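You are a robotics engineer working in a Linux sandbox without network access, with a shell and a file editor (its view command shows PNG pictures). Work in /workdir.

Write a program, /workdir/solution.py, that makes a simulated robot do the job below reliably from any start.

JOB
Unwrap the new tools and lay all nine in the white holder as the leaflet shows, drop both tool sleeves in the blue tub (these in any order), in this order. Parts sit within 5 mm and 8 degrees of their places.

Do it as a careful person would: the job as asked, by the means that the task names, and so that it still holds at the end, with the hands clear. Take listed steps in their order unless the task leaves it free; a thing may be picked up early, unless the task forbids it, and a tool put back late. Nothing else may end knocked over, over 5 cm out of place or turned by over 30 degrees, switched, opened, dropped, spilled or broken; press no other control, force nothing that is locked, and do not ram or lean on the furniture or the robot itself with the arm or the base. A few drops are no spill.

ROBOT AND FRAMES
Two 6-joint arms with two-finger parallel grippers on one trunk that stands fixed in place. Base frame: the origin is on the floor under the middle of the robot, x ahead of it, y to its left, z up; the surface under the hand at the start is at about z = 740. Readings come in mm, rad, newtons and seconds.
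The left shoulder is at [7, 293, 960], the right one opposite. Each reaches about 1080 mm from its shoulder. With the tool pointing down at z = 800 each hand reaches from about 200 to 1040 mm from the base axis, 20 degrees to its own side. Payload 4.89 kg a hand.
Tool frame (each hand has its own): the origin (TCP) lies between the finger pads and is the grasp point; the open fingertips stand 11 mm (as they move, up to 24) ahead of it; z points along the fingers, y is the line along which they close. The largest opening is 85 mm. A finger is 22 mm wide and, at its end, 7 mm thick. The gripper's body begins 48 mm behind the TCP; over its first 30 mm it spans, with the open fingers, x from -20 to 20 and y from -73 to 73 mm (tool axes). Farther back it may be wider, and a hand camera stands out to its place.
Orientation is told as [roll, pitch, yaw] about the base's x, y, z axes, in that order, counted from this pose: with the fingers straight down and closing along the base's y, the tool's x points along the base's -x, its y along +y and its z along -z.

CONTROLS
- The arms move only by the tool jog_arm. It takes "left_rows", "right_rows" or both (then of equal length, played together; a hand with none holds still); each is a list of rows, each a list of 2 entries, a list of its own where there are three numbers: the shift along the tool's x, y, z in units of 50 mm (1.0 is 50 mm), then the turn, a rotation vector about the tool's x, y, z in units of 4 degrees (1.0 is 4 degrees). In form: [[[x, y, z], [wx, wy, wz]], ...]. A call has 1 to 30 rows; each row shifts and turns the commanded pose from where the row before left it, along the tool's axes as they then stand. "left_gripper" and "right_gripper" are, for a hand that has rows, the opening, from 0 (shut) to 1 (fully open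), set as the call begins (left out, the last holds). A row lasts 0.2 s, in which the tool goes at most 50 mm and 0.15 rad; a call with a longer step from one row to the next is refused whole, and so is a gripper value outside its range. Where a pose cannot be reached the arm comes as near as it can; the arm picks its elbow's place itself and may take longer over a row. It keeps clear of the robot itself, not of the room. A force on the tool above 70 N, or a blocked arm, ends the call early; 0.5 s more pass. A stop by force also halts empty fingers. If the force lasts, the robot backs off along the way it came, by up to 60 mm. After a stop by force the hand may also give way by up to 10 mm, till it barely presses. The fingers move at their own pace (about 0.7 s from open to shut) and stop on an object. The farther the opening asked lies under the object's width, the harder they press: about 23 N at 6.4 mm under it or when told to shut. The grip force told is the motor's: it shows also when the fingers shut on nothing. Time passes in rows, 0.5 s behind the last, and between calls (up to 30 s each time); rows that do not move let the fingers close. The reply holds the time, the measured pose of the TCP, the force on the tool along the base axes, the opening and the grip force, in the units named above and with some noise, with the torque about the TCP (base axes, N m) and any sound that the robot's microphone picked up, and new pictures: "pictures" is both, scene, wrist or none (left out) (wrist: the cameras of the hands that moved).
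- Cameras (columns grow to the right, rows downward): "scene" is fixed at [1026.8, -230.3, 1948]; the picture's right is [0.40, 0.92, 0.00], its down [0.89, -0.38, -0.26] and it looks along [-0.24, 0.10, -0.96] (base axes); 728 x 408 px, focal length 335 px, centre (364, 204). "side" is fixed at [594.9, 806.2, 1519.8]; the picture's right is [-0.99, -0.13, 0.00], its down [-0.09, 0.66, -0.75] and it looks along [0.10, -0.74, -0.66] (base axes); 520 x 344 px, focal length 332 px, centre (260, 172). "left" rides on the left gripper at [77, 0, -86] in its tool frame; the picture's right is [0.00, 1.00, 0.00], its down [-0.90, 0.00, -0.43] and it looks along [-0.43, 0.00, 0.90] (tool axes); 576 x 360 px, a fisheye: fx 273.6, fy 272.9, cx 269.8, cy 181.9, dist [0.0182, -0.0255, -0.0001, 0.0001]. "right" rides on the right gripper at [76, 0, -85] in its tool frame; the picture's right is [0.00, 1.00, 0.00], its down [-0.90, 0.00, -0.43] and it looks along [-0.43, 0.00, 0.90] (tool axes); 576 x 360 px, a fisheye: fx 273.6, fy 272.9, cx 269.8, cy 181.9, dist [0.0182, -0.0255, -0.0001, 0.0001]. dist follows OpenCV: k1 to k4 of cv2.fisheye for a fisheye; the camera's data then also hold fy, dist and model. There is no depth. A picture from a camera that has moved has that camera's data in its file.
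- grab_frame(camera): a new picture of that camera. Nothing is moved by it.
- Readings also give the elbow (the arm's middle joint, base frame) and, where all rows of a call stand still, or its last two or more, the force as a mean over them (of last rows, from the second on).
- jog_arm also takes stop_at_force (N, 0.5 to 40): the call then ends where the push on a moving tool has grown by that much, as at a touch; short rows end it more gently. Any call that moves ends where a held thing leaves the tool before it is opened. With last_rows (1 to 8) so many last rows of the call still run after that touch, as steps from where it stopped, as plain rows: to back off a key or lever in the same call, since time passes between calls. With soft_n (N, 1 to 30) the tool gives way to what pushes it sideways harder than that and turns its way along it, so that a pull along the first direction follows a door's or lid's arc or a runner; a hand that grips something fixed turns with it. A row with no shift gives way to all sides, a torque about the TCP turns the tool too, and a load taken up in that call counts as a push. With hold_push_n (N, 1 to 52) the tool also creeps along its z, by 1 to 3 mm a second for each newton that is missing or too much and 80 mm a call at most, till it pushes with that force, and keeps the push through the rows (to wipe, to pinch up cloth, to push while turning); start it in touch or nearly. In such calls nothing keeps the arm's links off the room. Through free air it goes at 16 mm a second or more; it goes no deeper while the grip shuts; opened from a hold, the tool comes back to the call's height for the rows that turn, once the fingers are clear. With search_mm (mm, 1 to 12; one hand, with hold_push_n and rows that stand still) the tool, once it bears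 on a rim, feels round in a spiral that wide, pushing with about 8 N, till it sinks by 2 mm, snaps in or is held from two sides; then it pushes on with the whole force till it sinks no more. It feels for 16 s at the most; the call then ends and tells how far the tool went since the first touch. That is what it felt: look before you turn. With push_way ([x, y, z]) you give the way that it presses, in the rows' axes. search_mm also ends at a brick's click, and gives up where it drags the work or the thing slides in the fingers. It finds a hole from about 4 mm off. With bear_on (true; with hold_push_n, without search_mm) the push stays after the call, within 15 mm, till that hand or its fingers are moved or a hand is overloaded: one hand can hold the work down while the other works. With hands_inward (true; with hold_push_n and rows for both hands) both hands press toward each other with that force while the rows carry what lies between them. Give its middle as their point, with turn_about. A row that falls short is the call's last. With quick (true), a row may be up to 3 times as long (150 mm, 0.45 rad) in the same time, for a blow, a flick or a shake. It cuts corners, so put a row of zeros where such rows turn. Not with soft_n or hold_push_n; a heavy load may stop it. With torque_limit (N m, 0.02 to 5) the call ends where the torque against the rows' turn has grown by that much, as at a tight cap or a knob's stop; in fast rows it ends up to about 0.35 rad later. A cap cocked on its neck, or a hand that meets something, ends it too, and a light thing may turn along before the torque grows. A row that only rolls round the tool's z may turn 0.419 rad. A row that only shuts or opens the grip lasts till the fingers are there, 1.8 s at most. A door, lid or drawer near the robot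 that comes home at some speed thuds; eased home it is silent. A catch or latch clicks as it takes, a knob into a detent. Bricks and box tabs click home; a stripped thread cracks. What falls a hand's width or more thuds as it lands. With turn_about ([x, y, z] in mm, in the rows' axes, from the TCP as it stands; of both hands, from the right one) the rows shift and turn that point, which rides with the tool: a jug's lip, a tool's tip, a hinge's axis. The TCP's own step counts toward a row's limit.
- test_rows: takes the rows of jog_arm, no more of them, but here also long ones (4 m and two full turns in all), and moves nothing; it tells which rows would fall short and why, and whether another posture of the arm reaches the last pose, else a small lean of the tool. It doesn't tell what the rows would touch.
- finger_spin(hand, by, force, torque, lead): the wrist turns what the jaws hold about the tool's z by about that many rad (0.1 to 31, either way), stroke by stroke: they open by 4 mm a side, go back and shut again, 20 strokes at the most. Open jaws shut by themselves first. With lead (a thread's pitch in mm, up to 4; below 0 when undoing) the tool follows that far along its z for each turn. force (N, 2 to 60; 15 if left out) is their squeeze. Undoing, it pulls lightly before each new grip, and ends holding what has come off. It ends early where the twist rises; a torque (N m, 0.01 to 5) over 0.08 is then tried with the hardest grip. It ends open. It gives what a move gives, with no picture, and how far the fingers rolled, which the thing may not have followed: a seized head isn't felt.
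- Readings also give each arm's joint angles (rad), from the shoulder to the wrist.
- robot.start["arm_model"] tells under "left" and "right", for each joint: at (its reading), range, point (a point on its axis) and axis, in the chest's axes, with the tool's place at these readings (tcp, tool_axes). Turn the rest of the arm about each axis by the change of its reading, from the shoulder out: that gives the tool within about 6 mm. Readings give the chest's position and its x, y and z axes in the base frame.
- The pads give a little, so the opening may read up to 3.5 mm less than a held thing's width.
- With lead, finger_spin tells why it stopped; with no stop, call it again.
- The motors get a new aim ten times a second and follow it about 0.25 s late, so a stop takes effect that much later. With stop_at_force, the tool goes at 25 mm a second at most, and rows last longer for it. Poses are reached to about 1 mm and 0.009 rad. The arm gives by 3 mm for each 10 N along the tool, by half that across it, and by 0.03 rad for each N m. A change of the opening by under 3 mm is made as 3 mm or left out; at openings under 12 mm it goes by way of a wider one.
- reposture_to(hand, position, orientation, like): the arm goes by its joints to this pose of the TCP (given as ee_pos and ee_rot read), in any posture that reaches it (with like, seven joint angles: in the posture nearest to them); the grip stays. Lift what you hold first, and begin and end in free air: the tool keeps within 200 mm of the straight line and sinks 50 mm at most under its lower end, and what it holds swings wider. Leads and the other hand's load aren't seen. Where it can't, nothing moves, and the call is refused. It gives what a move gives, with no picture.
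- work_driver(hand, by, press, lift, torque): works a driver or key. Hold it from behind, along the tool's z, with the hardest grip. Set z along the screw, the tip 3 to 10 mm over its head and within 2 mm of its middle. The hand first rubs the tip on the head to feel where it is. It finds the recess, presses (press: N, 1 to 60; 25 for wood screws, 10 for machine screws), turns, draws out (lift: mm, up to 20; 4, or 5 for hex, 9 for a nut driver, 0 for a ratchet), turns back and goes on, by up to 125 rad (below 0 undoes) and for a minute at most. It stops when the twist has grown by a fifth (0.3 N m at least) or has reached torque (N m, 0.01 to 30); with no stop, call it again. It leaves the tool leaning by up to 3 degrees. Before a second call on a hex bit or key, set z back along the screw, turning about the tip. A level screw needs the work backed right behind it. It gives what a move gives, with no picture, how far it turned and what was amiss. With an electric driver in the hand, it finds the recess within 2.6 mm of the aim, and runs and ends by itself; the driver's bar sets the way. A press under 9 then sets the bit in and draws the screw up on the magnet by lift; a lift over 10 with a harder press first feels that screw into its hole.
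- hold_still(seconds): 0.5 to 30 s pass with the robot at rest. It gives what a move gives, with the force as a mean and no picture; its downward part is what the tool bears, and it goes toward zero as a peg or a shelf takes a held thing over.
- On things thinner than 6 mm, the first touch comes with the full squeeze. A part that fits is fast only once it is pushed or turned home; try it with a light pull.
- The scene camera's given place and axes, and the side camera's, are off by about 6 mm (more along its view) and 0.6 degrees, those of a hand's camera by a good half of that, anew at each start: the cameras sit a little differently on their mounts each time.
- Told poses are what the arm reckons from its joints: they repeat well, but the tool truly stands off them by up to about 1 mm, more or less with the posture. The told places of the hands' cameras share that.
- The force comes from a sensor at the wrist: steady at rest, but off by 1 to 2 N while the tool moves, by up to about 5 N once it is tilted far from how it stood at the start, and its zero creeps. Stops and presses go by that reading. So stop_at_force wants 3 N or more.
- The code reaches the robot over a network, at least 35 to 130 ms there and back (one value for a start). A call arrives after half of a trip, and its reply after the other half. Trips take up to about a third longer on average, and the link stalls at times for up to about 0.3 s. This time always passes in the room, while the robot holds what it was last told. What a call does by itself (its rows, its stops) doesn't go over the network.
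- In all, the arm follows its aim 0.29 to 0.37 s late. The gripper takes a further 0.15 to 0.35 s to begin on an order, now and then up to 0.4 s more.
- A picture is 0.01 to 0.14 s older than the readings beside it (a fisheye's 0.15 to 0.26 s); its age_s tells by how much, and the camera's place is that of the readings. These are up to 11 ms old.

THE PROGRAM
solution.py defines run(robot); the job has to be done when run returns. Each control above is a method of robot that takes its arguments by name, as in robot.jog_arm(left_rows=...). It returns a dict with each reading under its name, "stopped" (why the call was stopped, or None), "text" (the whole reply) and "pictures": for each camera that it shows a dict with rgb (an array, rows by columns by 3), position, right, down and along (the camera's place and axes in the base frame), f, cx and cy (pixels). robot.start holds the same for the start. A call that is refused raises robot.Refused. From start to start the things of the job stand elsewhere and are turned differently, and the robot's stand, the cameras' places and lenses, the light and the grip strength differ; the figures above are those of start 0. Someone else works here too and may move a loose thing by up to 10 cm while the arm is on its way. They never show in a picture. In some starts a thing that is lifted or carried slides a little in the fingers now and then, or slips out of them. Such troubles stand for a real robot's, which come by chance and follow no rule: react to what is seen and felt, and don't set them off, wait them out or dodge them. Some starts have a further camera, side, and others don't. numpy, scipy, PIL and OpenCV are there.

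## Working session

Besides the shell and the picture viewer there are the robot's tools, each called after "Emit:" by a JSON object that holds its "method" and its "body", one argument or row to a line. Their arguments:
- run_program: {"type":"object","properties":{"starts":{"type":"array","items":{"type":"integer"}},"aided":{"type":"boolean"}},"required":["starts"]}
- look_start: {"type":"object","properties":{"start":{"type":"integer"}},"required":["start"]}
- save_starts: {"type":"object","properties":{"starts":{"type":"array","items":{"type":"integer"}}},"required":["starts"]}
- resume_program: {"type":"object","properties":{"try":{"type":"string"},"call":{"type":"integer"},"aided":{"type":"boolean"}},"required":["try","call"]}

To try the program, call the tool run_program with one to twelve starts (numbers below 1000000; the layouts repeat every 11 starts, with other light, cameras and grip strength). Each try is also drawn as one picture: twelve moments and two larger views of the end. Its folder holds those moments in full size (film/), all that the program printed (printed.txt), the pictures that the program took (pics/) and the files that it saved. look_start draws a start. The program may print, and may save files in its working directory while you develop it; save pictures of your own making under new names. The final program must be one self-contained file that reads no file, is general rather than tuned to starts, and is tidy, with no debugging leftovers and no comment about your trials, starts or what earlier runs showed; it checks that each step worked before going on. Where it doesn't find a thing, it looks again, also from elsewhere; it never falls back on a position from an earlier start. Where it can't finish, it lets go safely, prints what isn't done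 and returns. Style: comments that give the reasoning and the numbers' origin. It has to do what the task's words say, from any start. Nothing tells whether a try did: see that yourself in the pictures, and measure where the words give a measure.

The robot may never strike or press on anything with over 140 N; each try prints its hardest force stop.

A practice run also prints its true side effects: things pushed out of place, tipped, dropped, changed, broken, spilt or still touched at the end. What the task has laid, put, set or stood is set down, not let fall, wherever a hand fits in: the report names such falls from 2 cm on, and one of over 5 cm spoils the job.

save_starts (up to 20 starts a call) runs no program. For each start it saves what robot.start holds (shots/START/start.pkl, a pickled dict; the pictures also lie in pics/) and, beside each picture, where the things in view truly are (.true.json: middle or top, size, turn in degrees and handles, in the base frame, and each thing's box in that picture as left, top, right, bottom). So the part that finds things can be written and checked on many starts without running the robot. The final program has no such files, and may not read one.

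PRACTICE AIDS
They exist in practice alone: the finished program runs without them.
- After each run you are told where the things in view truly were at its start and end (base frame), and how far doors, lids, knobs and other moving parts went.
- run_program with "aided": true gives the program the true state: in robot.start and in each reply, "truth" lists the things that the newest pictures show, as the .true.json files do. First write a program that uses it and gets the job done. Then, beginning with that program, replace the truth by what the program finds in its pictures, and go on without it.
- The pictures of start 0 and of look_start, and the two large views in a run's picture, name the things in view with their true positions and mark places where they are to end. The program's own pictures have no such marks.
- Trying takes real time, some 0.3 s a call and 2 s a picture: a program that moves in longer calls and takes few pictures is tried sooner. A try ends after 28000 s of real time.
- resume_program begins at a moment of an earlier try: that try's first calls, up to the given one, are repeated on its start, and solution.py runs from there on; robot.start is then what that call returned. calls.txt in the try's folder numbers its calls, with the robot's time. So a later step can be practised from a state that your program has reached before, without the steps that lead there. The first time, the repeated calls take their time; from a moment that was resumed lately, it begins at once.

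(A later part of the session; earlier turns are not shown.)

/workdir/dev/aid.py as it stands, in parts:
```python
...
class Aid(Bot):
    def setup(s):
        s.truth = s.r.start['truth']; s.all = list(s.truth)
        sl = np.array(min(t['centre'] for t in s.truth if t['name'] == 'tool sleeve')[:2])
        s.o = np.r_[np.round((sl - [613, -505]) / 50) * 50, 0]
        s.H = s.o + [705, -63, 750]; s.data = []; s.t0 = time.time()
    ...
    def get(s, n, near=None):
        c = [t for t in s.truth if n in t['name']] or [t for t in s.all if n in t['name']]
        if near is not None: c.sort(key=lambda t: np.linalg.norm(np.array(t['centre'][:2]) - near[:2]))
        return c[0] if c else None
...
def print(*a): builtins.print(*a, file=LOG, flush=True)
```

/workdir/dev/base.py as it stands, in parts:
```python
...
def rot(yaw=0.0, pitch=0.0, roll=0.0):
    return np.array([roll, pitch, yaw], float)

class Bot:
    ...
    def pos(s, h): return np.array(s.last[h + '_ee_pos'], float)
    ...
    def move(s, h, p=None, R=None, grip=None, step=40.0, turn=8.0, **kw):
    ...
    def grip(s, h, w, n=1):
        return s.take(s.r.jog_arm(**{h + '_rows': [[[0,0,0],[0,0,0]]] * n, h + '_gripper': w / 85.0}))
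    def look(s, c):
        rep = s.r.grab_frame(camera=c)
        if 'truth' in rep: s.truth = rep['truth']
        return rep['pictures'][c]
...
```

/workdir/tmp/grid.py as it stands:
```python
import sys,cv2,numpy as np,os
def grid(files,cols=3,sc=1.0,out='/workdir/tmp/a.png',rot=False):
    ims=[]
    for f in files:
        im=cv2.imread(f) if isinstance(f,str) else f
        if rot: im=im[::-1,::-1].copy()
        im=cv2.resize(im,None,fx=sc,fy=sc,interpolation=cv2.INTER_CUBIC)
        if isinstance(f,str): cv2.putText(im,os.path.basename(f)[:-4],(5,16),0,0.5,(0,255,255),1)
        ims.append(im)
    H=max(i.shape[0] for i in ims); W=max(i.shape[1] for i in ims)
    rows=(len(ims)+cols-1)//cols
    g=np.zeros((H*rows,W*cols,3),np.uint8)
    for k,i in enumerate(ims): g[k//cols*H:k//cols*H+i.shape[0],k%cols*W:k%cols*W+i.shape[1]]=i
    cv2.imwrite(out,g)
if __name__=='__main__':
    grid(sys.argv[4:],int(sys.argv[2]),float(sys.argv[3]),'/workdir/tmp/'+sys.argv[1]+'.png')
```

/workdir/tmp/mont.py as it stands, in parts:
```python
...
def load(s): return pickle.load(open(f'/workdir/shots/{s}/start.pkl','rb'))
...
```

View /workdir/tmp/a.png

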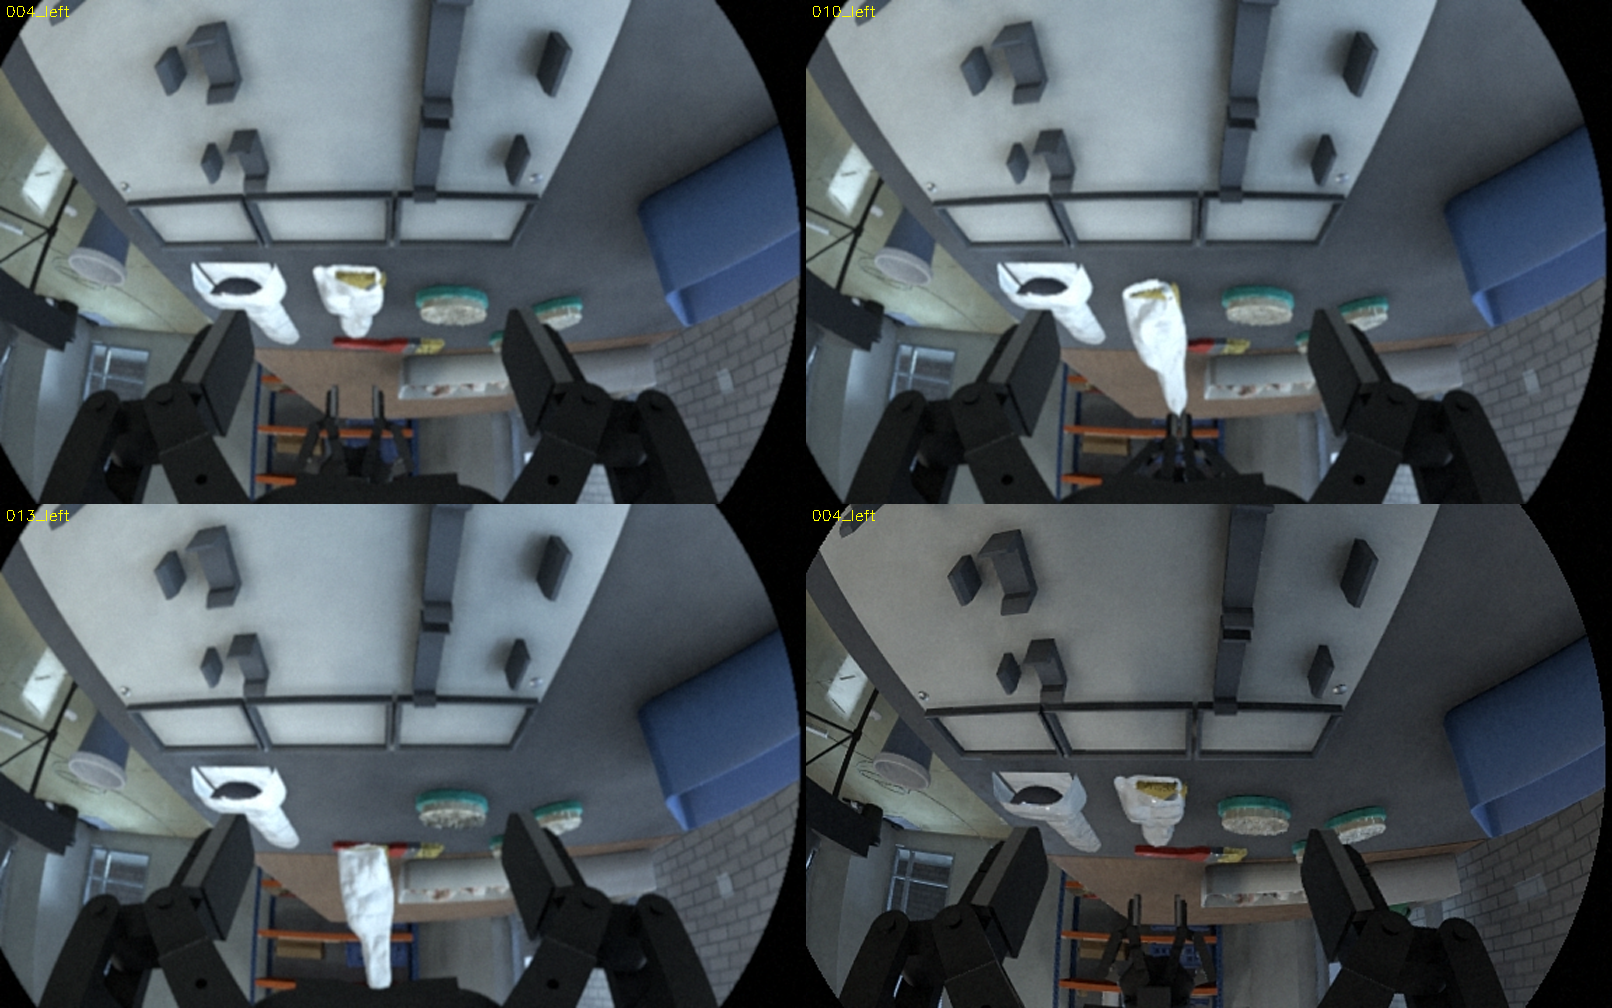

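```bash
cd /workdir && python3 -c "
import pickle
for s in (9,20,31,42,53,64,75):
    d=pickle.load(open(f'shots/{s}/start.pkl','rb')); print(s,d['pictures']['scene']['f'], d['left_ee_pos'], d['right_ee_pos'])
"
cat > dev/e7.py <<'E'
def run(robot):
    b = Aid(robot); b.setup(); h = 'right'
    f = int(robot.start['pictures']['scene']['f'])
    V = {453: 0, 402: 1, 299: 2, 414: 3, 462: 4, 302: 5}.get(f, 6)
    def show(tag):
        b.look('left'); T = b.truth; b.look('scene'); T = T + b.truth
        c = [t for t in T if 'cream' in t['name']]; s = [t for t in T if t['name'] == 'tool sleeve' and t['centre'][0] > 590]
        d = c and s and np.linalg.norm(np.array(c[0]['centre']) - s[0]['centre']).round()
        print(tag, c and (c[0]['centre'], c[0]['yaw'], c[0]['tilt']), 'apart', d, b.last['right_width'], b.last['right_ft_force'], b.last['left_ft_force'], round(time.time() - b.t0))
    def standard(p):
        b.move(h, p + [0, 18, 98], rot(90), step=20); show('up')
        b.move(h, p + [0, -89, 80], rot(90), step=20); show('back')
    def retip():
        b.move(h, b.pos(h) + [0, 0, 80], rot(90)); b.look('scene'); T = b.truth; b.look('left'); T = T + b.truth
        t = [t for t in T if t['name'] == 'tool sleeve' and t['centre'][0] > 590][0]; print(t)
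        c = np.array(t['corners']); end = c[np.argsort(c[:, 1])[:2]].mean(0); p = np.array([end[0], end[1] + 6, 765.5])
        b.move(h, p + [0, 0, 70], rot(90), grip=40); b.move(h, p, rot(90), step=20); b.grip(h, 0); show('tip')
        return p
    H = b.H
    b.move('left', (690, -170, 860) if V >= 2 else H + [-16, 200, 130], rot(-90, -35 if V >= 2 else -25), grip=70)
    p = np.array([664, -511, 765.5])
    b.move(h, p + [0, 0, 70], rot(90), grip=40); show('start')
    if V in (0, 1):
        b.move(h, p, rot(90), step=20); b.grip(h, 0)
        b.move(h, p + [0, 18, 98], rot(90), step=20)
        b.move(h, p + [0, 110, 215], rot(90), step=25); show('hang')
        b.move(h, H + [-16, 150, 230], rot(90), step=30); show('over')
        b.move(h, H + [-16, 140, 185], rot(90), step=20); show('touch')
        b.move(h, H + [-16, 70, 110], rot(90), step=20)
        b.move(h, H + [-16, 10, 32], rot(90, -10), step=20); show('laid')
        g = H + [-16, 80, 3 + 24.5 * 0.9 + 4.6]
        b.move('left', g + [0, 30, 70], rot(-90, -25)); b.move('left', g, rot(-90, -25), step=15); b.grip('left', [23, 28][V]); show('gate')
        for i in range(4):
            b.move(h, H + [-16, 10 - 35 * (i + 1), 32 + 6 * i], rot(90, -10), step=7); show('pull')
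        b.grip('left', 60); b.move('left', g + [0, 60, 90], rot(-90, -25)); show('end')
    if V == 2:
        q = np.array([663, -337, 765.5])
        b.move(h, q + [0, 0, 70], rot(90), grip=75); b.move(h, q, rot(90), step=20); b.grip(h, 0); show('mouth pinch')
        b.move(h, q + [0, -40, 120], rot(90), step=20); show('mouth up')
        b.move(h, q + [0, 0, 0], rot(90), step=20); b.grip(h, 60); show('down')
        standard(retip())
    if V == 3:
        q = np.array([674, -358, 778])
        b.move(h, q + [0, 0, 70], rot(90), grip=40); b.move(h, q, rot(90), step=20); b.grip(h, 0); show('top pinch')
        b.move(h, q + [15, 0, 30], rot(90), step=20); show('top up')
        b.move(h, q + [15, -40, 30], rot(90), step=20); show('top back')
        b.move(h, q + [0, -10, 0], rot(90), step=20); b.grip(h, 40); show('down')
        standard(retip())
    if V == 4:
        b.move(h, p, rot(90), step=20); b.grip(h, 0)
        b.move(h, p + [0, 20, 100], rot(90, 25), step=20)
        b.move(h, p + [0, 120, 185], rot(90, 60), step=20); show('hang')
        b.move(h, p + [0, 120, 120], rot(90, 60), step=20); show('tap')
        b.move(h, p + [30, 120, 125], rot(90, 60), step=20); show('side')
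        b.move(h, p + [30, 110, 185], rot(90, 60), step=20); show('hang')
        b.move(h, p + [0, 120, 120], rot(90, 60), step=20); show('tap')
        b.move(h, p + [-30, 120, 125], rot(90, 60), step=20); show('side')
        b.move(h, p + [-30, 110, 185], rot(90, 60), step=20); show('hang')
    if V == 5:
        q = np.array([645, -352, 765.5])
        b.move(h, q + [-25, 0, 70], rot(90), grip=0); b.move(h, q + [-25, 0, 0], rot(90), step=20); b.move(h, q + [10, 0, 0], rot(90), step=7); show('pushed')
        standard(retip())
    if V == 6:
        q = np.array([690, -338, 765.5])
        b.move(h, q + [0, 0, 70], rot(90), grip=25); b.move(h, q, rot(90), step=20); b.grip(h, 0); show('corner pinch')
        b.move(h, q + [12, 0, 25], rot(90), step=10); show('corner up')
        b.move(h, q + [20, -25, 25], rot(90), step=10); show('corner back')
        b.move(h, q + [10, -10, 3], rot(90), step=20); b.grip(h, 25); show('down')
        standard(retip())
    builtins.print('variant', V)
E
cat dev/base.py dev/aid.py dev/e7.py > solution.py
```

```text
9 453.2 [556.1, 71.0, 1028.6] [532.2, -355.2, 1098.1]
20 402.6 [472.3, 44.8, 1101.3] [520.4, -459.5, 1045.4]
31 299.8 [544.1, 134.1, 1117.6] [634.3, -485.0, 1070.3]
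42 414.6 [552.9, 90.5, 1032.2] [638.1, -487.9, 1131.2]
53 462.0 [555.0, 76.9, 1089.1] [546.2, -372.0, 1031.8]
64 302.7 [593.8, 114.8, 1056.9] [601.4, -483.7, 1134.1]
75 302.0 [540.9, 147.2, 1106.2] [576.3, -373.8, 1106.5]
```

Emit:
{"method": "run_program", "body": {
  "starts": [9,20,31,42,53,64,75],
  "aided": true
}}

```text
start 9: the program ran to its end; ended at 45 s after 41 calls; force stops 2, the hardest at 108 N; side effects: none; picture: runs/011_start9/film.png
truly, at the start (base frame, mm): blue-handled pot brush middle [555.0, 376.0, 754.0], turned 86.0 degrees; green-handled pot brush middle [690.0, 386.0, 754.0], turned 89.0 degrees; orange-handled pot brush middle [811.0, 381.0, 754.0], turned 90.0 degrees; gravy ladle middle [563.0, -442.0, 746.0], turned 90.0 degrees; cream basting brush middle [667.0, -422.0, 746.0], turned 84.0 degrees; red basting brush middle [702.0, -564.0, 746.0], turned -11.0 degrees; teal vegetable brush middle [764.0, -403.0, 752.0], turned 160.0 degrees; teal vegetable brush middle [888.0, -445.0, 752.0], turned -134.0 degrees; teal vegetable brush middle [878.0, -544.0, 752.0], turned 171.0 degrees; tool sleeve middle [563.0, -455.0, 746.0]; blue tub middle [1012.0, -184.0, 777.0], turned 51.0 degrees; tool sleeve middle [665.0, -427.0, 746.0]
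truly, at the end (base frame, mm): blue-handled pot brush middle [555.0, 376.0, 754.0], turned 86.0 degrees; green-handled pot brush middle [690.0, 386.0, 754.0], turned 89.0 degrees; orange-handled pot brush middle [811.0, 381.0, 754.0], turned 90.0 degrees; gravy ladle middle [563.0, -442.0, 746.0], turned 90.0 degrees; cream basting brush middle [637.0, 72.0, 756.0], turned 89.0 degrees; red basting brush middle [702.0, -564.0, 746.0], turned -11.0 degrees; teal vegetable brush middle [764.0, -403.0, 752.0], turned 160.0 degrees; teal vegetable brush middle [888.0, -445.0, 752.0], turned -134.0 degrees; teal vegetable brush middle [878.0, -544.0, 752.0], turned 171.0 degrees; tool sleeve middle [563.0, -455.0, 746.0]; blue tub middle [1012.0, -184.0, 777.0], turned 51.0 degrees; tool sleeve middle [637.0, 65.0, 756.0]; tool row leaflet middle [979.0, 226.0, 873.0], turned -88.0 degrees
variant 0

start 20: the program ran to its end; ended at 38 s after 41 calls; force stops 0; side effects: row sleeve is still touched; picture: runs/011_start20/film.png
truly, at the start (base frame, mm): blue-handled pot brush middle [555.0, 376.0, 754.0], turned 86.0 degrees; green-handled pot brush middle [690.0, 386.0, 754.0], turned 89.0 degrees; orange-handled pot brush middle [811.0, 381.0, 754.0], turned 90.0 degrees; gravy ladle middle [563.0, -442.0, 746.0], turned 90.0 degrees; cream basting brush middle [667.0, -422.0, 746.0], turned 84.0 degrees; red basting brush middle [702.0, -564.0, 746.0], turned -11.0 degrees; teal vegetable brush middle [764.0, -403.0, 752.0], turned 160.0 degrees; teal vegetable brush middle [888.0, -445.0, 752.0], turned -134.0 degrees; teal vegetable brush middle [878.0, -544.0, 752.0], turned 171.0 degrees; tool sleeve middle [563.0, -455.0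, 746.0]; blue tub middle [1012.0, -184.0, 777.0], turned 51.0 degrees; tool sleeve middle [665.0, -427.0, 746.0]
truly, at the end (base frame, mm): blue-handled pot brush middle [555.0, 376.0, 754.0], turned 86.0 degrees; green-handled pot brush middle [690.0, 386.0, 754.0], turned 89.0 degrees; orange-handled pot brush middle [811.0, 381.0, 754.0], turned 90.0 degrees; gravy ladle middle [563.0, -442.0, 746.0], turned 90.0 degrees; cream basting brush middle [680.0, -63.0, 772.0], turned 54.0 degrees; red basting brush middle [702.0, -564.0, 746.0], turned -11.0 degrees; teal vegetable brush middle [764.0, -403.0, 752.0], turned 160.0 degrees; teal vegetable brush middle [888.0, -445.0, 752.0], turned -134.0 degrees; teal vegetable brush middle [878.0, -544.0, 752.0], turned 171.0 degrees; tool sleeve middle [563.0, -455.0, 746.0]; blue tub middle [1012.0, -184.0, 777.0], turned 51.0 degrees; tool sleeve middle [677.0, -70.0, 772.0]; tool row leaflet middle [979.0, 226.0, 873.0], turned -88.0 degrees
variant 1

start 31: the program ran to its end; ended at 29 s after 30 calls; force stops 0; side effects: row sleeve is still touched; picture: runs/011_start31/film.png
truly, at the start (base frame, mm): blue-handled pot brush middle [555.0, 376.0, 754.0], turned 86.0 degrees; green-handled pot brush middle [690.0, 386.0, 754.0], turned 89.0 degrees; orange-handled pot brush middle [812.0, 381.0, 754.0], turned 90.0 degrees; gravy ladle middle [563.0, -443.0, 746.0], turned 90.0 degrees; cream basting brush middle [667.0, -423.0, 746.0], turned 84.0 degrees; red basting brush middle [702.0, -564.0, 746.0], turned -11.0 degrees; teal vegetable brush middle [763.0, -403.0, 752.0], turned 160.0 degrees; teal vegetable brush middle [888.0, -445.0, 752.0], turned -134.0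 degrees; teal vegetable brush middle [877.0, -545.0, 752.0], turned 171.0 degrees; tool sleeve middle [563.0, -455.0, 746.0]; blue tub middle [1012.0, -184.0, 777.0], turned 51.0 degrees; tool sleeve middle [665.0, -427.0, 746.0]; tea towel middle [841.0, -718.0, 760.0], its own corners [[954.0, -793.0, 769.0], [954.0, -644.0, 745.0], [740.0, -644.0, 745.0], [732.0, -789.0, 764.0]], 25% lying open; white towel tub middle [843.0, -720.0, 765.0], turned -90.0 degrees
truly, at the end (base frame, mm): blue-handled pot brush middle [555.0, 376.0, 754.0], turned 86.0 degrees; green-handled pot brush middle [690.0, 386.0, 754.0], turned 89.0 degrees; orange-handled pot brush middle [812.0, 381.0, 754.0], turned 90.0 degrees; gravy ladle middle [563.0, -443.0, 746.0], turned 90.0 degrees; cream basting brush middle [697.0, -535.0, 786.0], turned 40.0 degrees; red basting brush middle [702.0, -564.0, 746.0], turned -11.0 degrees; teal vegetable brush middle [765.0, -405.0, 752.0], turned 161.0 degrees; teal vegetable brush middle [888.0, -445.0, 752.0], turned -134.0 degrees; teal vegetable brush middle [877.0, -545.0, 752.0], turned 171.0 degrees; tool sleeve middle [563.0, -455.0, 746.0]; blue tub middle [1012.0, -184.0, 777.0], turned 51.0 degrees; tool sleeve middle [695.0, -538.0, 788.0]; tea towel middle [841.0, -718.0, 760.0], its own corners [[954.0, -793.0, 769.0], [954.0, -644.0, 745.0], [740.0, -644.0, 745.0], [732.0, -789.0, 764.0]], 25% lying open; white towel tub middle [843.0, -720.0, 765.0], turned -90.0 degrees
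variant 2

start 42: the program ran to its end; ended at 28 s after 33 calls; force stops 0; side effects: row flat cream is still touched; row sleeve is still touched; picture: runs/011_start42/film.png
truly, at the start (base frame, mm): blue-handled pot brush middle [555.0, 376.0, 754.0], turned 86.0 degrees; green-handled pot brush middle [690.0, 386.0, 754.0], turned 89.0 degrees; orange-handled pot brush middle [812.0, 381.0, 754.0], turned 90.0 degrees; gravy ladle middle [563.0, -443.0, 746.0], turned 90.0 degrees; cream basting brush middle [667.0, -423.0, 746.0], turned 84.0 degrees; red basting brush middle [702.0, -564.0, 746.0], turned -11.0 degrees; teal vegetable brush middle [763.0, -403.0, 752.0], turned 160.0 degrees; teal vegetable brush middle [888.0, -445.0, 752.0], turned -134.0 degrees; teal vegetable brush middle [877.0, -545.0, 752.0], turned 171.0 degrees; tool sleeve middle [563.0, -455.0, 746.0]; blue tub middle [1012.0, -184.0, 777.0], turned 51.0 degrees; tool sleeve middle [665.0, -427.0, 746.0]
truly, at the end (base frame, mm): blue-handled pot brush middle [555.0, 376.0, 754.0], turned 86.0 degrees; green-handled pot brush middle [690.0, 386.0, 754.0], turned 89.0 degrees; orange-handled pot brush middle [812.0, 381.0, 754.0], turned 90.0 degrees; gravy ladle middle [563.0, -443.0, 746.0], turned 90.0 degrees; cream basting brush middle [625.0, -562.0, 795.0], turned 153.0 degrees; red basting brush middle [702.0, -564.0, 746.0], turned -11.0 degrees; teal vegetable brush middle [763.0, -403.0, 752.0], turned 160.0 degrees; teal vegetable brush middle [888.0, -445.0, 752.0], turned -134.0 degrees; teal vegetable brush middle [877.0, -545.0, 752.0], turned 171.0 degrees; tool sleeve middle [562.0, -455.0, 746.0]; blue tub middle [1012.0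, -184.0, 777.0], turned 51.0 degrees; tool sleeve middle [630.0, -564.0, 796.0]; tea towel middle [841.0, -718.0, 760.0], its own corners [[954.0, -793.0, 769.0], [954.0, -644.0, 745.0], [740.0, -644.0, 745.0], [732.0, -789.0, 764.0]], 25% lying open; white towel tub middle [843.0, -720.0, 765.0], turned -90.0 degrees
variant 3

start 53: the program ran to its end; ended at 23 s after 28 calls; force stops 0; side effects: row sleeve is still touched; picture: runs/011_start53/film.png
truly, at the start (base frame, mm): blue-handled pot brush middle [555.0, 376.0, 754.0], turned 86.0 degrees; green-handled pot brush middle [690.0, 386.0, 754.0], turned 89.0 degrees; orange-handled pot brush middle [811.0, 381.0, 754.0], turned 90.0 degrees; gravy ladle middle [563.0, -442.0, 746.0], turned 90.0 degrees; cream basting brush middle [667.0, -422.0, 746.0], turned 84.0 degrees; red basting brush middle [702.0, -564.0, 746.0], turned -11.0 degrees; teal vegetable brush middle [764.0, -403.0, 752.0], turned 160.0 degrees; teal vegetable brush middle [888.0, -445.0, 752.0], turned -134.0 degrees; teal vegetable brush middle [878.0, -544.0, 752.0], turned 171.0 degrees; tool sleeve middle [563.0, -455.0, 746.0]; blue tub middle [1012.0, -184.0, 777.0], turned 51.0 degrees; tool sleeve middle [665.0, -427.0, 746.0]
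truly, at the end (base frame, mm): blue-handled pot brush middle [555.0, 376.0, 754.0], turned 86.0 degrees; green-handled pot brush middle [690.0, 386.0, 754.0], turned 89.0 degrees; orange-handled pot brush middle [811.0, 381.0, 754.0], turned 90.0 degrees; gravy ladle middle [563.0, -442.0, 746.0], turned 90.0 degrees; cream basting brush middle [634.0, -391.0, 858.0], turned 84.0 degrees; red basting brush middle [702.0, -564.0, 746.0], turned -11.0 degrees; teal vegetable brush middle [764.0, -403.0, 752.0], turned 160.0 degrees; teal vegetable brush middle [888.0, -445.0, 752.0], turned -134.0 degrees; teal vegetable brush middle [878.0, -544.0, 752.0], turned 171.0 degrees; tool sleeve middle [563.0, -455.0, 746.0]; blue tub middle [1012.0, -184.0, 777.0], turned 51.0 degrees; tool sleeve middle [635.0, -394.0, 865.0]; tea towel middle [842.0, -718.0, 760.0], its own corners [[954.0, -793.0, 769.0], [954.0, -644.0, 745.0], [741.0, -644.0, 745.0], [732.0, -789.0, 764.0]], 25% lying open; white towel tub middle [843.0, -720.0, 765.0], turned -90.0 degrees
variant 4

start 64: the program ran to its end; ended at 22 s after 23 calls; force stops 0; side effects: row sleeve is still touched; picture: runs/011_start64/film.png
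truly, at the start (base frame, mm): blue-handled pot brush middle [555.0, 376.0, 754.0], turned 86.0 degrees; green-handled pot brush middle [690.0, 386.0, 754.0], turned 89.0 degrees; orange-handled pot brush middle [812.0, 381.0, 754.0], turned 90.0 degrees; gravy ladle middle [563.0, -443.0, 746.0], turned 90.0 degrees; cream basting brush middle [667.0, -423.0, 746.0], turned 84.0 degrees; red basting brush middle [702.0, -564.0, 746.0], turned -11.0 degrees; teal vegetable brush middle [763.0, -403.0, 752.0], turned 160.0 degrees; teal vegetable brush middle [888.0, -445.0, 752.0], turned -134.0 degrees; teal vegetable brush middle [877.0, -545.0, 752.0], turned 171.0 degrees; tool sleeve middle [563.0, -455.0, 746.0]; blue tub middle [1012.0, -184.0, 777.0], turned 51.0 degrees; tool sleeve middle [665.0, -427.0, 746.0]
truly, at the end (base frame, mm): blue-handled pot brush middle [555.0, 376.0, 754.0], turned 86.0 degrees; green-handled pot brush middle [690.0, 386.0, 754.0], turned 89.0 degrees; orange-handled pot brush middle [812.0, 381.0, 754.0], turned 90.0 degrees; gravy ladle middle [563.0, -443.0, 746.0], turned 90.0 degrees; cream basting brush middle [711.0, -553.0, 788.0], turned 27.0 degrees; red basting brush middle [702.0, -564.0, 746.0], turned -11.0 degrees; teal vegetable brush middle [765.0, -404.0, 752.0], turned 161.0 degrees; teal vegetable brush middle [888.0, -445.0, 752.0], turned -134.0 degrees; teal vegetable brush middle [877.0, -545.0, 752.0], turned 171.0 degrees; tool sleeve middle [563.0, -455.0, 746.0]; blue tub middle [1012.0, -184.0, 777.0], turned 51.0 degrees; tool sleeve middle [707.0, -558.0, 791.0]; tea towel middle [841.0, -718.0, 760.0], its own corners [[954.0, -793.0, 769.0], [954.0, -644.0, 745.0], [740.0, -644.0,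 745.0], [732.0, -789.0, 764.0]], 25% lying open; white towel tub middle [843.0, -720.0, 765.0], turned -90.0 degrees
variant 5

start 75: the program ran to its end; ended at 22 s after 23 calls; force stops 0; side effects: row sleeve is still touched; picture: runs/011_start75/film.png
truly, at the start (base frame, mm): blue-handled pot brush middle [555.0, 376.0, 754.0], turned 86.0 degrees; green-handled pot brush middle [690.0, 386.0, 754.0], turned 89.0 degrees; orange-handled pot brush middle [811.0, 381.0, 754.0], turned 90.0 degrees; gravy ladle middle [563.0, -442.0, 746.0], turned 90.0 degrees; cream basting brush middle [667.0, -422.0, 746.0], turned 84.0 degrees; red basting brush middle [702.0, -564.0, 746.0], turned -11.0 degrees; teal vegetable brush middle [764.0, -403.0, 752.0], turned 160.0 degrees; teal vegetable brush middle [888.0, -445.0, 752.0], turned -134.0 degrees; teal vegetable brush middle [878.0, -544.0, 752.0], turned 171.0 degrees; tool sleeve middle [563.0, -455.0, 746.0]; blue tub middle [1012.0, -184.0, 777.0], turned 51.0 degrees; tool sleeve middle [665.0, -427.0, 746.0]
truly, at the end (base frame, mm): blue-handled pot brush middle [555.0, 376.0, 754.0], turned 86.0 degrees; green-handled pot brush middle [690.0, 386.0, 754.0], turned 89.0 degrees; orange-handled pot brush middle [811.0, 381.0, 754.0], turned 90.0 degrees; gravy ladle middle [563.0, -442.0, 746.0], turned 90.0 degrees; cream basting brush middle [730.0, -573.0, 807.0], turned 9.0 degrees; red basting brush middle [702.0, -564.0, 746.0], turned -11.0 degrees; teal vegetable brush middle [768.0, -405.0, 752.0], turned 162.0 degrees; teal vegetable brush middle [888.0, -445.0, 752.0], turned -134.0 degrees; teal vegetable brush middle [878.0, -544.0, 752.0], turned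 171.0 degrees; tool sleeve middle [563.0, -455.0, 746.0]; blue tub middle [1012.0, -184.0, 777.0], turned 51.0 degrees; tool sleeve middle [724.0, -576.0, 808.0]; tea towel middle [842.0, -718.0, 760.0], its own corners [[954.0, -793.0, 769.0], [954.0, -644.0, 745.0], [741.0, -644.0, 745.0], [732.0, -789.0, 764.0]], 25% lying open; white towel tub middle [843.0, -720.0, 765.0], turned -90.0 degrees
variant 5
```

```bash
cd /workdir; for s in 9 20; do echo == $s; cut -c1-230 runs/011_start$s/log.txt; done; ls runs/011_start9/pics/*png
```

```text
== 9
start ([667.0, -422.0, 746.0], 84.0, 0) apart 5.0 40.0 [-0.3, 0.4, 0.3] [2.0, 0.7, -0.5] 9
hang [] apart [] 1.6 [0.0, 0.0, -0.4] [1.8, 0.6, -0.5] 88
STOP stopped in row 18 (left hand): the force on the tool passed its limit at 108 N (the readings are from after the stop); the commanded pose is now the measured one
over ([655.0, 149.0, 943.0], 77.0, 19) apart 7.0 1.6 [-1.8, -6.2, 1.0] [3.0, 4.2, -0.6] 159
STOP stopped in row 4 (left hand): the force on the tool passed its limit at 78 N (the readings are from after the stop); the commanded pose is now the measured one
touch ([661.0, 175.0, 916.0], 68.0, 6) apart 7.0 1.6 [-1.1, -0.8, 0.2] [2.2, 1.2, -1.7] 194
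laid ([653.0, 84.0, 764.0], 76.0, 4) apart 7.0 1.6 [0.5, 0.6, 0.6] [2.4, 0.8, -0.6] 263
gate ([639.0, 85.0, 760.0], 87.0, 5) apart 7.0 1.6 [0.6, 0.6, 0.4] [1.9, 0.9, -0.3] 421
pull ([637.0, 65.0, 760.0], 89.0, 4) apart 8.0 1.6 [-0.3, 21.6, -0.6] [2.5, -20.1, 1.0] 469
STOP stopped in row 7 (right hand): the held thing left the tool; the commanded pose is now the measured one
pull ([638.0, 72.0, 758.0], 87.0, 2) apart 8.0 0.0 [0.7, 0.2, 0.2] [1.9, 0.7, -0.9] 524
pull ([638.0, 72.0, 758.0], 87.0, 2) apart 8.0 0.0 [0.1, 0.9, 0.3] [1.6, 0.9, -1.0] 547
pull ([638.0, 72.0, 758.0], 87.0, 2) apart 8.0 0.0 [0.7, 0.6, 0.4] [1.6, 0.5, -1.0] 571
end ([637.0, 72.0, 756.0], 89.0, 0) apart 7.0 0.0 [0.4, 0.8, 0.7] [1.8, 0.7, -1.0] 585
== 20
start ([667.0, -422.0, 746.0], 84.0, 0) apart 5.0 40.0 [-0.4, -0.7, -0.6] [1.1, -1.6, 1.0] 9
hang [] apart [] 1.4 [-0.3, -0.9, -0.8] [1.0, -1.3, 0.3] 104
over [] apart [] 1.4 [-1.0, -1.1, -1.0] [1.1, -1.1, -0.1] 175
touch ([702.0, 166.0, 885.0], 18.0, 26) apart 7.0 1.4 [-0.4, -0.5, 0.2] [0.8, -1.6, -0.2] 202
laid ([700.0, 57.0, 764.0], 32.0, 4) apart 7.0 1.4 [-0.1, -1.0, 0.1] [0.8, -1.4, 0.1] 264
gate ([703.0, 53.0, 764.0], 28.0, 2) apart 7.0 1.4 [-0.5, -1.0, -0.5] [0.7, -1.3, 0.4] 348
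pull ([697.0, 27.0, 763.0], 36.0, 3) apart 8.0 1.4 [-0.2, -1.0, -0.2] [0.9, -1.2, 0.6] 380
pull ([694.0, -5.0, 764.0], 40.0, 7) apart 7.0 1.4 [-0.4, -1.2, 0.5] [0.9, -1.3, 0.5] 415
pull ([686.0, -33.0, 767.0], 47.0, 9) apart 8.0 1.4 [0.0, -0.6, -0.1] [0.8, -1.1, 0.5] 450
pull ([680.0, -64.0, 772.0], 54.0, 10) apart 7.0 1.4 [0.2, -0.9, -0.4] [0.8, -1.3, 0.4] 486
end ([680.0, -63.0, 772.0], 54.0, 10) apart 8.0 1.4 [0.5, -0.8, -0.3] [1.3, -2.3, 0.0] 534
runs/011_start9/pics/000_left.png
runs/011_start9/pics/000_right.png
runs/011_start9/pics/000_scene.png
runs/011_start9/pics/000_side.png
runs/011_start9/pics/004_left.png
runs/011_start9/pics/005_scene.png
runs/011_start9/pics/011_left.png
runs/011_start9/pics/012_scene.png
runs/011_start9/pics/014_left.png
runs/011_start9/pics/015_scene.png
runs/011_start9/pics/017_left.png
runs/011_start9/pics/018_scene.png
runs/011_start9/pics/021_left.png
runs/011_start9/pics/022_scene.png
runs/011_start9/pics/027_left.png
runs/011_start9/pics/028_scene.png
runs/011_start9/pics/030_left.png
runs/011_start9/pics/031_scene.png
runs/011_start9/pics/033_left.png
runs/011_start9/pics/034_scene.png
runs/011_start9/pics/036_left.png
runs/011_start9/pics/037_scene.png
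runs/011_start9/pics/039_left.png
runs/011_start9/pics/040_scene.png
runs/011_start9/pics/043_left.png
runs/011_start9/pics/044_scene.png
```

```bash
cd /workdir
python3 tmp/grid.py a 2 1.4 runs/011_start9/pics/0{21,27,30,33}_left.png
```

```text
(no output)
```

View /workdir/tmp/a.png

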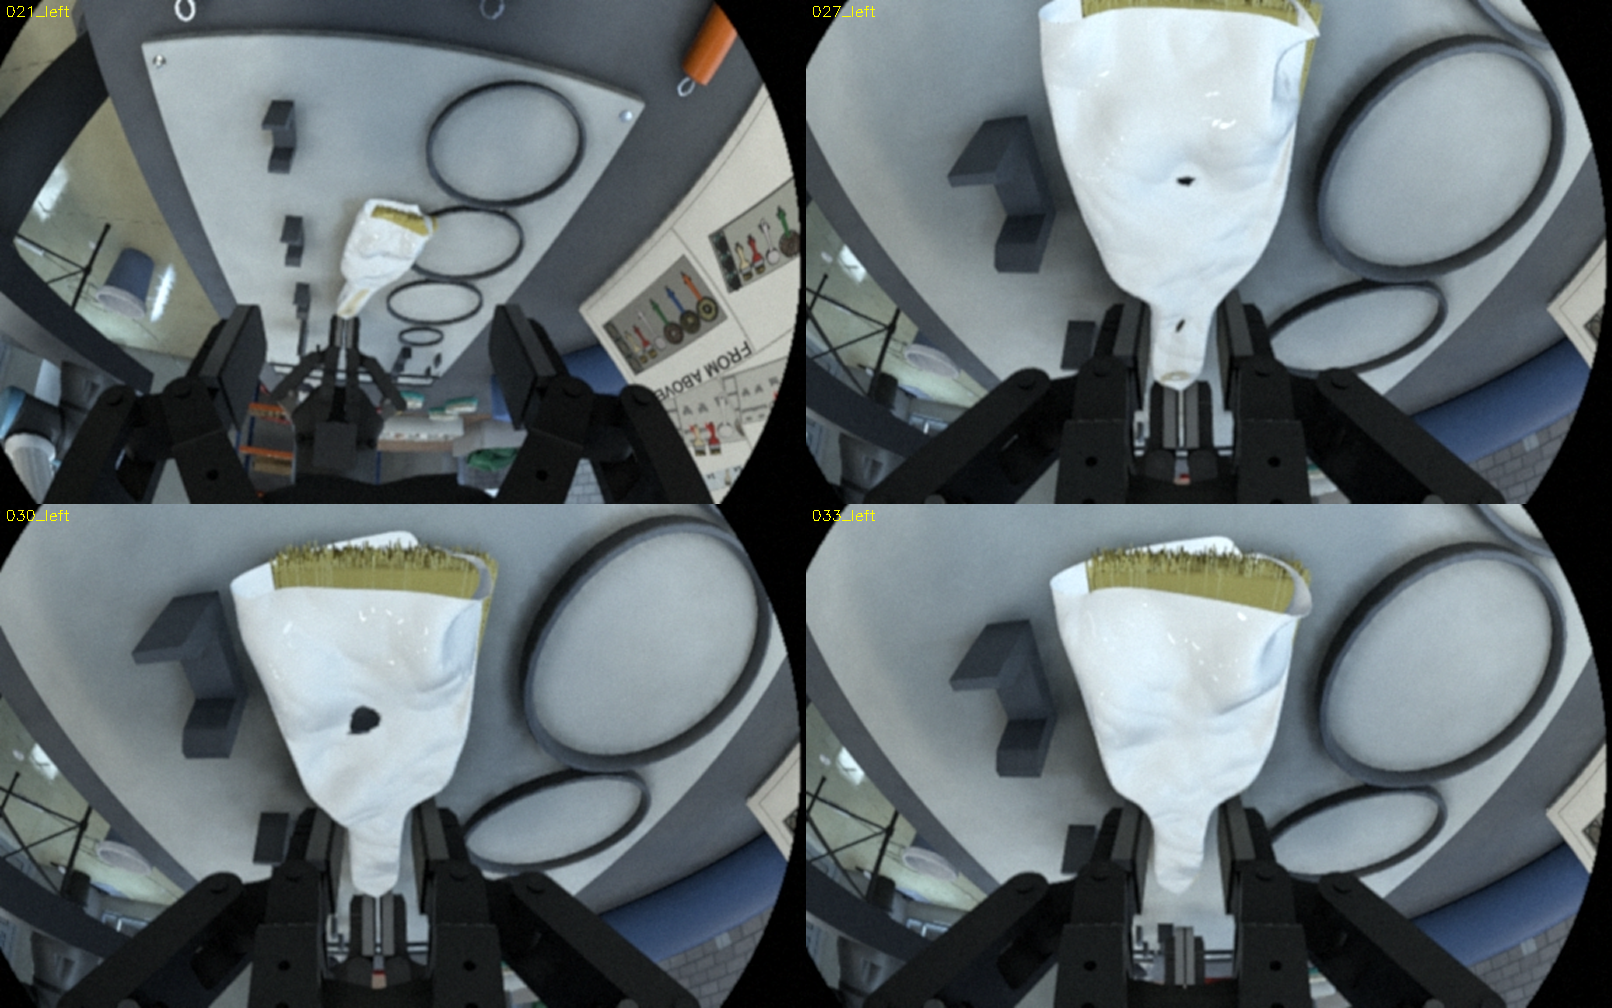

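```bash
cd /workdir && for s in 31 42; do cut -c1-120 runs/011_start$s/log.txt; done
cat > dev/e8.py <<'E'
def run(robot):
    b = Aid(robot); b.setup(); h = 'right'
    V = int(np.argmin(abs(np.array([556.1,472.3,544.1,552.9,555.0,593.8,540.9]) - robot.start['left_ee_pos'][0])))
    def show(tag, cam='left'):
        b.look(cam); T = b.truth
        c = [t for t in T if 'cream' in t['name']]; s = [t for t in T if t['name'] == 'tool sleeve' and t['centre'][0] > 590]
        d = c and s and (np.array(c[0]['centre']) - s[0]['centre']).round()
        print(tag, c and (c[0]['centre'], c[0]['yaw'], c[0]['tilt']), 'apart', d, 'w', b.last['right_width'], b.last['left_width'], b.last['right_ft_force'], b.last['left_ft_force'], round(time.time() - b.t0))
    def finish(p):
        b.move('left', (690, -150, 880), rot(-90, -35), grip=85)
        b.move(h, p + [0, 0, 40], rot(90), grip=40); b.move(h, p, rot(90), step=20); b.grip(h, 0); show('tip')
        b.move(h, p + [0, 18, 98], rot(90), step=20); show('up')
        b.move(h, p + [0, -40, 110], rot(90), step=20); show('back')
        builtins.print('variant', V)
    H = b.H; p = np.array([664, -511, 765.5]); g = np.array([663.5, -457, 766.3])
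    if V == 4:
        b.move('left', (690, -170, 860), rot(-90, -35))
        q = np.array([690, -338, 765.5])
        b.move(h, q + [0, 0, 70], rot(90), grip=25); b.move(h, q, rot(90), step=20); b.grip(h, 0); show('corner pinch')
        b.move(h, q + [10, -30, 90], rot(90), step=20); show('corner up')
        b.move(h, q + [0, -5, 25], rot(90), step=20); b.move(h, q + [12, 0, 2], rot(90), step=10); b.grip(h, 25); show('down')
        b.move(h, q + [0, 0, 80], rot(90)); b.look('left')
        t = [t for t in b.truth if t['name'] == 'tool sleeve' and t['centre'][0] > 590][0]
        c = np.array(t['corners']); end = c[np.argsort(c[:, 1])[:2]].mean(0)
        b.move(h, [end[0], end[1], 850], rot(90))
        return finish(np.array([end[0], end[1] + 6, 765.5]))
    b.move('left', H + [-25, 300, 150], rot(-90, -15), grip=30)
    b.move(h, g + [0, 0, 70], rot(90), grip=45); b.move(h, g, rot(87), step=20); b.grip(h, 0); show('held', 'right')
    b.move(h, g + [0, 0, 80], rot(90), step=25)
    if V in (0, 5, 6):
        G = H + [-25, 55, 26.3 + 1]
        b.move(h, G + [0, 0, 70], rot(90, 0), step=40); b.move(h, G, rot(90, 0), step=15); show('laid')
        if V == 0:
            q = G + [20, 108.5 + 13, -1]
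            b.move('left', q + [0, 0, 50], rot(-90), grip=30); show('over')
            b.move('left', q, rot(-90), step=15); b.grip('left', 0); show('pinch')
            b.move('left', q + [14, 0, 4], step=4); show('pull')
            b.move('left', q + [28, 0, 4], step=4, stop_at_force=6); show('pull')
            b.grip('left', 25); b.move('left', q + [20, 30, 70]); show('after')
        if V == 5:
            q = G + [8, 90, 12.5]
            b.move('left', q + [0, 30, 50], rot(-90, -20), grip=36); show('over')
            b.move('left', q + [0, 8, 2], rot(-90, -20), step=15); b.grip('left', 0); show('pinch')
            b.move('left', q + [18, 8, 2], step=4, stop_at_force=6); show('pull')
            b.move('left', q + [34, 8, -2], step=4, stop_at_force=6); show('pull')
            b.grip('left', 25); b.move('left', q + [20, 50, 70]); show('after')
        if V == 6:
            q = G + [8, 97, 14]
            b.move('left', q + [0, 30, 50], rot(-90, -10), grip=0); b.move('left', q + [0, 4, 12], rot(-90, -10)); show('over')
            b.move('left', q + [0, 4, -4], step=3, stop_at_force=5); show('press')
            b.move('left', b.pos('left') + [12, 0, 0], step=3); show('swipe')
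            b.move('left', b.pos('left') + [14, 0, -2], step=3); show('swipe')
            b.move('left', q + [20, 50, 70]); show('after')
        b.move(h, G + [0, 0, 70], rot(90), step=25)
    if V == 1:
        G = H + [136 - 5, -180, 26.3 + 6]
        b.move('left', H + [136, 80, 70], rot(-90, -45), grip=85)
        b.move(h, G + [0, 0, 60], rot(90, 5), step=40); b.move(h, G, rot(90, 5), step=10); show('laid')
        for i in range(2):
            b.move(h, G + [-27, 0, 0], step=4); show('wipe')
            b.move(h, G + [-27, 0, 20], step=10); b.move(h, G + [0, 0, 20]); show('lifted')
            if i == 0: b.move(h, G + [0, 0, -2], step=10)
        b.move(h, G + [0, 0, 70], rot(90))
    if V == 2:
        G = H + [0, -279 - 100, 26.3 + 7 + 7]
        b.move('left', H + [0, -120, 100], rot(-90, -45), grip=85)
        b.move(h, G + [0, 0, 40], rot(90, 6)); b.move(h, G, rot(90, 6), step=10); show('laid')
        b.move(h, G + [0, 30, -1], step=5); show('scrape')
        b.move(h, G + [0, 60, -4], step=5); show('scrape')
        b.move(h, G + [0, 60, 40], rot(90)); show('after')
    if V == 3:
        G = H + [40, -40, 150]; u = np.array([-.7071, .7071, 0]); v = np.array([.7071, .7071, 0]); ax = G + [0, 0, -20.3]
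        b.move(h, G, rot(135), step=40)
        E = rot(45, 0, -90)
        b.move('left', ax + 230 * u + 22 * v + [0, 0, 60], E, grip=45); b.move('left', ax + 160 * u + 22 * v, E); show('before')
        q = ax + (82 + 24.8) * u + 22 * v
        b.move('left', q, E, step=15); b.grip('left', 14); show('shut')
        b.move('left', q + 12 * v, step=3); show('pull')
        b.grip('left', 0); b.move('left', q + 26 * v, step=3, stop_at_force=6); show('pull')
        b.grip('left', 40); b.move('left', q + 70 * u); show('after')
        b.move('left', H + [-25, 300, 200], rot(-45, 0, -20))
    b.move(h, g + [0, 0, 80], rot(90), step=40); b.move(h, g + [0, 0, 1], rot(90), step=20); b.grip(h, 40); show('put back', 'right')
    b.move(h, g + [0, 0, 40], rot(90))
    finish(p)
E
cat dev/base.py dev/aid.py dev/e8.py > solution.py
```

```text
start ([667.0, -423.0, 746.0], 84.0, 0) apart 4.0 40.0 [0.0, -0.6, -0.4] [-1.9, -0.6, -0.4] 10
mouth pinch ([675.0, -426.0, 747.0], 80.0, 1) apart 3.0 1.6 [-0.1, -0.5, -0.5] [-1.9, -0.3, -0.6] 43
mouth up ([672.0, -430.0, 799.0], 81.0, 58) apart 3.0 1.6 [0.3, -0.5, -1.2] [-1.8, -0.5, -0.7] 89
down ([671.0, -429.0, 746.0], 76.0, 0) apart 3.0 59.5 [0.0, -0.4, -0.5] [-1.9, -0.3, -0.7] 157
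{'name': 'tool sleeve', 'centre': [669.0, -426.0, 746.0], 'corners': [[651.0, -509.0, 745.0], [654.0, -510.0, 746.0], [7
tip ([685.0, -423.0, 748.0], 61.0, 4) apart 5.0 1.6 [0.3, -0.8, -0.4] [-2.1, -0.5, -0.8] 188
up ([688.0, -418.0, 805.0], 52.0, 33) apart 5.0 1.6 [-0.3, 0.1, -1.1] [-2.1, -0.2, -0.7] 222
back ([697.0, -535.0, 786.0], 40.0, 34) apart 5.0 1.6 [0.3, -0.3, -1.0] [-1.9, -0.3, -0.7] 260
start ([667.0, -423.0, 746.0], 84.0, 0) apart 4.0 40.5 [0.2, -0.4, 0.2] [-0.6, -0.1, 0.1] 9
top pinch ([663.0, -423.0, 748.0], 84.0, 2) apart 4.0 1.5 [0.1, 0.1, 0.5] [-0.7, 0.0, 0.1] 31
top up ([680.0, -424.0, 755.0], 88.0, 15) apart 2.0 1.5 [0.3, -0.8, -1.5] [-0.5, 0.0, -0.2] 45
top back ([688.0, -465.0, 754.0], 94.0, 21) apart 2.0 1.5 [0.4, 0.5, -0.8] [-0.4, 0.1, -0.1] 57
down ([675.0, -438.0, 746.0], 97.0, 0) apart 2.0 40.5 [0.2, 0.4, -1.1] [-0.3, 0.2, 0.1] 88
{'name': 'tool sleeve', 'centre': [673.0, -438.0, 747.0], 'corners': [[634.0, -358.0, 748.0], [683.0, -527.0, 743.0], [6
tip ([645.0, -439.0, 748.0], 121.0, 6) apart 6.0 1.5 [0.0, -0.2, -0.5] [-0.3, 0.1, 0.2] 137
up ([625.0, -454.0, 814.0], 152.0, 30) apart 6.0 1.5 [0.7, -0.5, -1.0] [-0.4, 0.0, 0.1] 196
back ([625.0, -562.0, 795.0], 153.0, 31) apart 5.0 1.5 [-0.1, 0.2, -1.1] [-0.2, 0.0, 0.1] 261
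```

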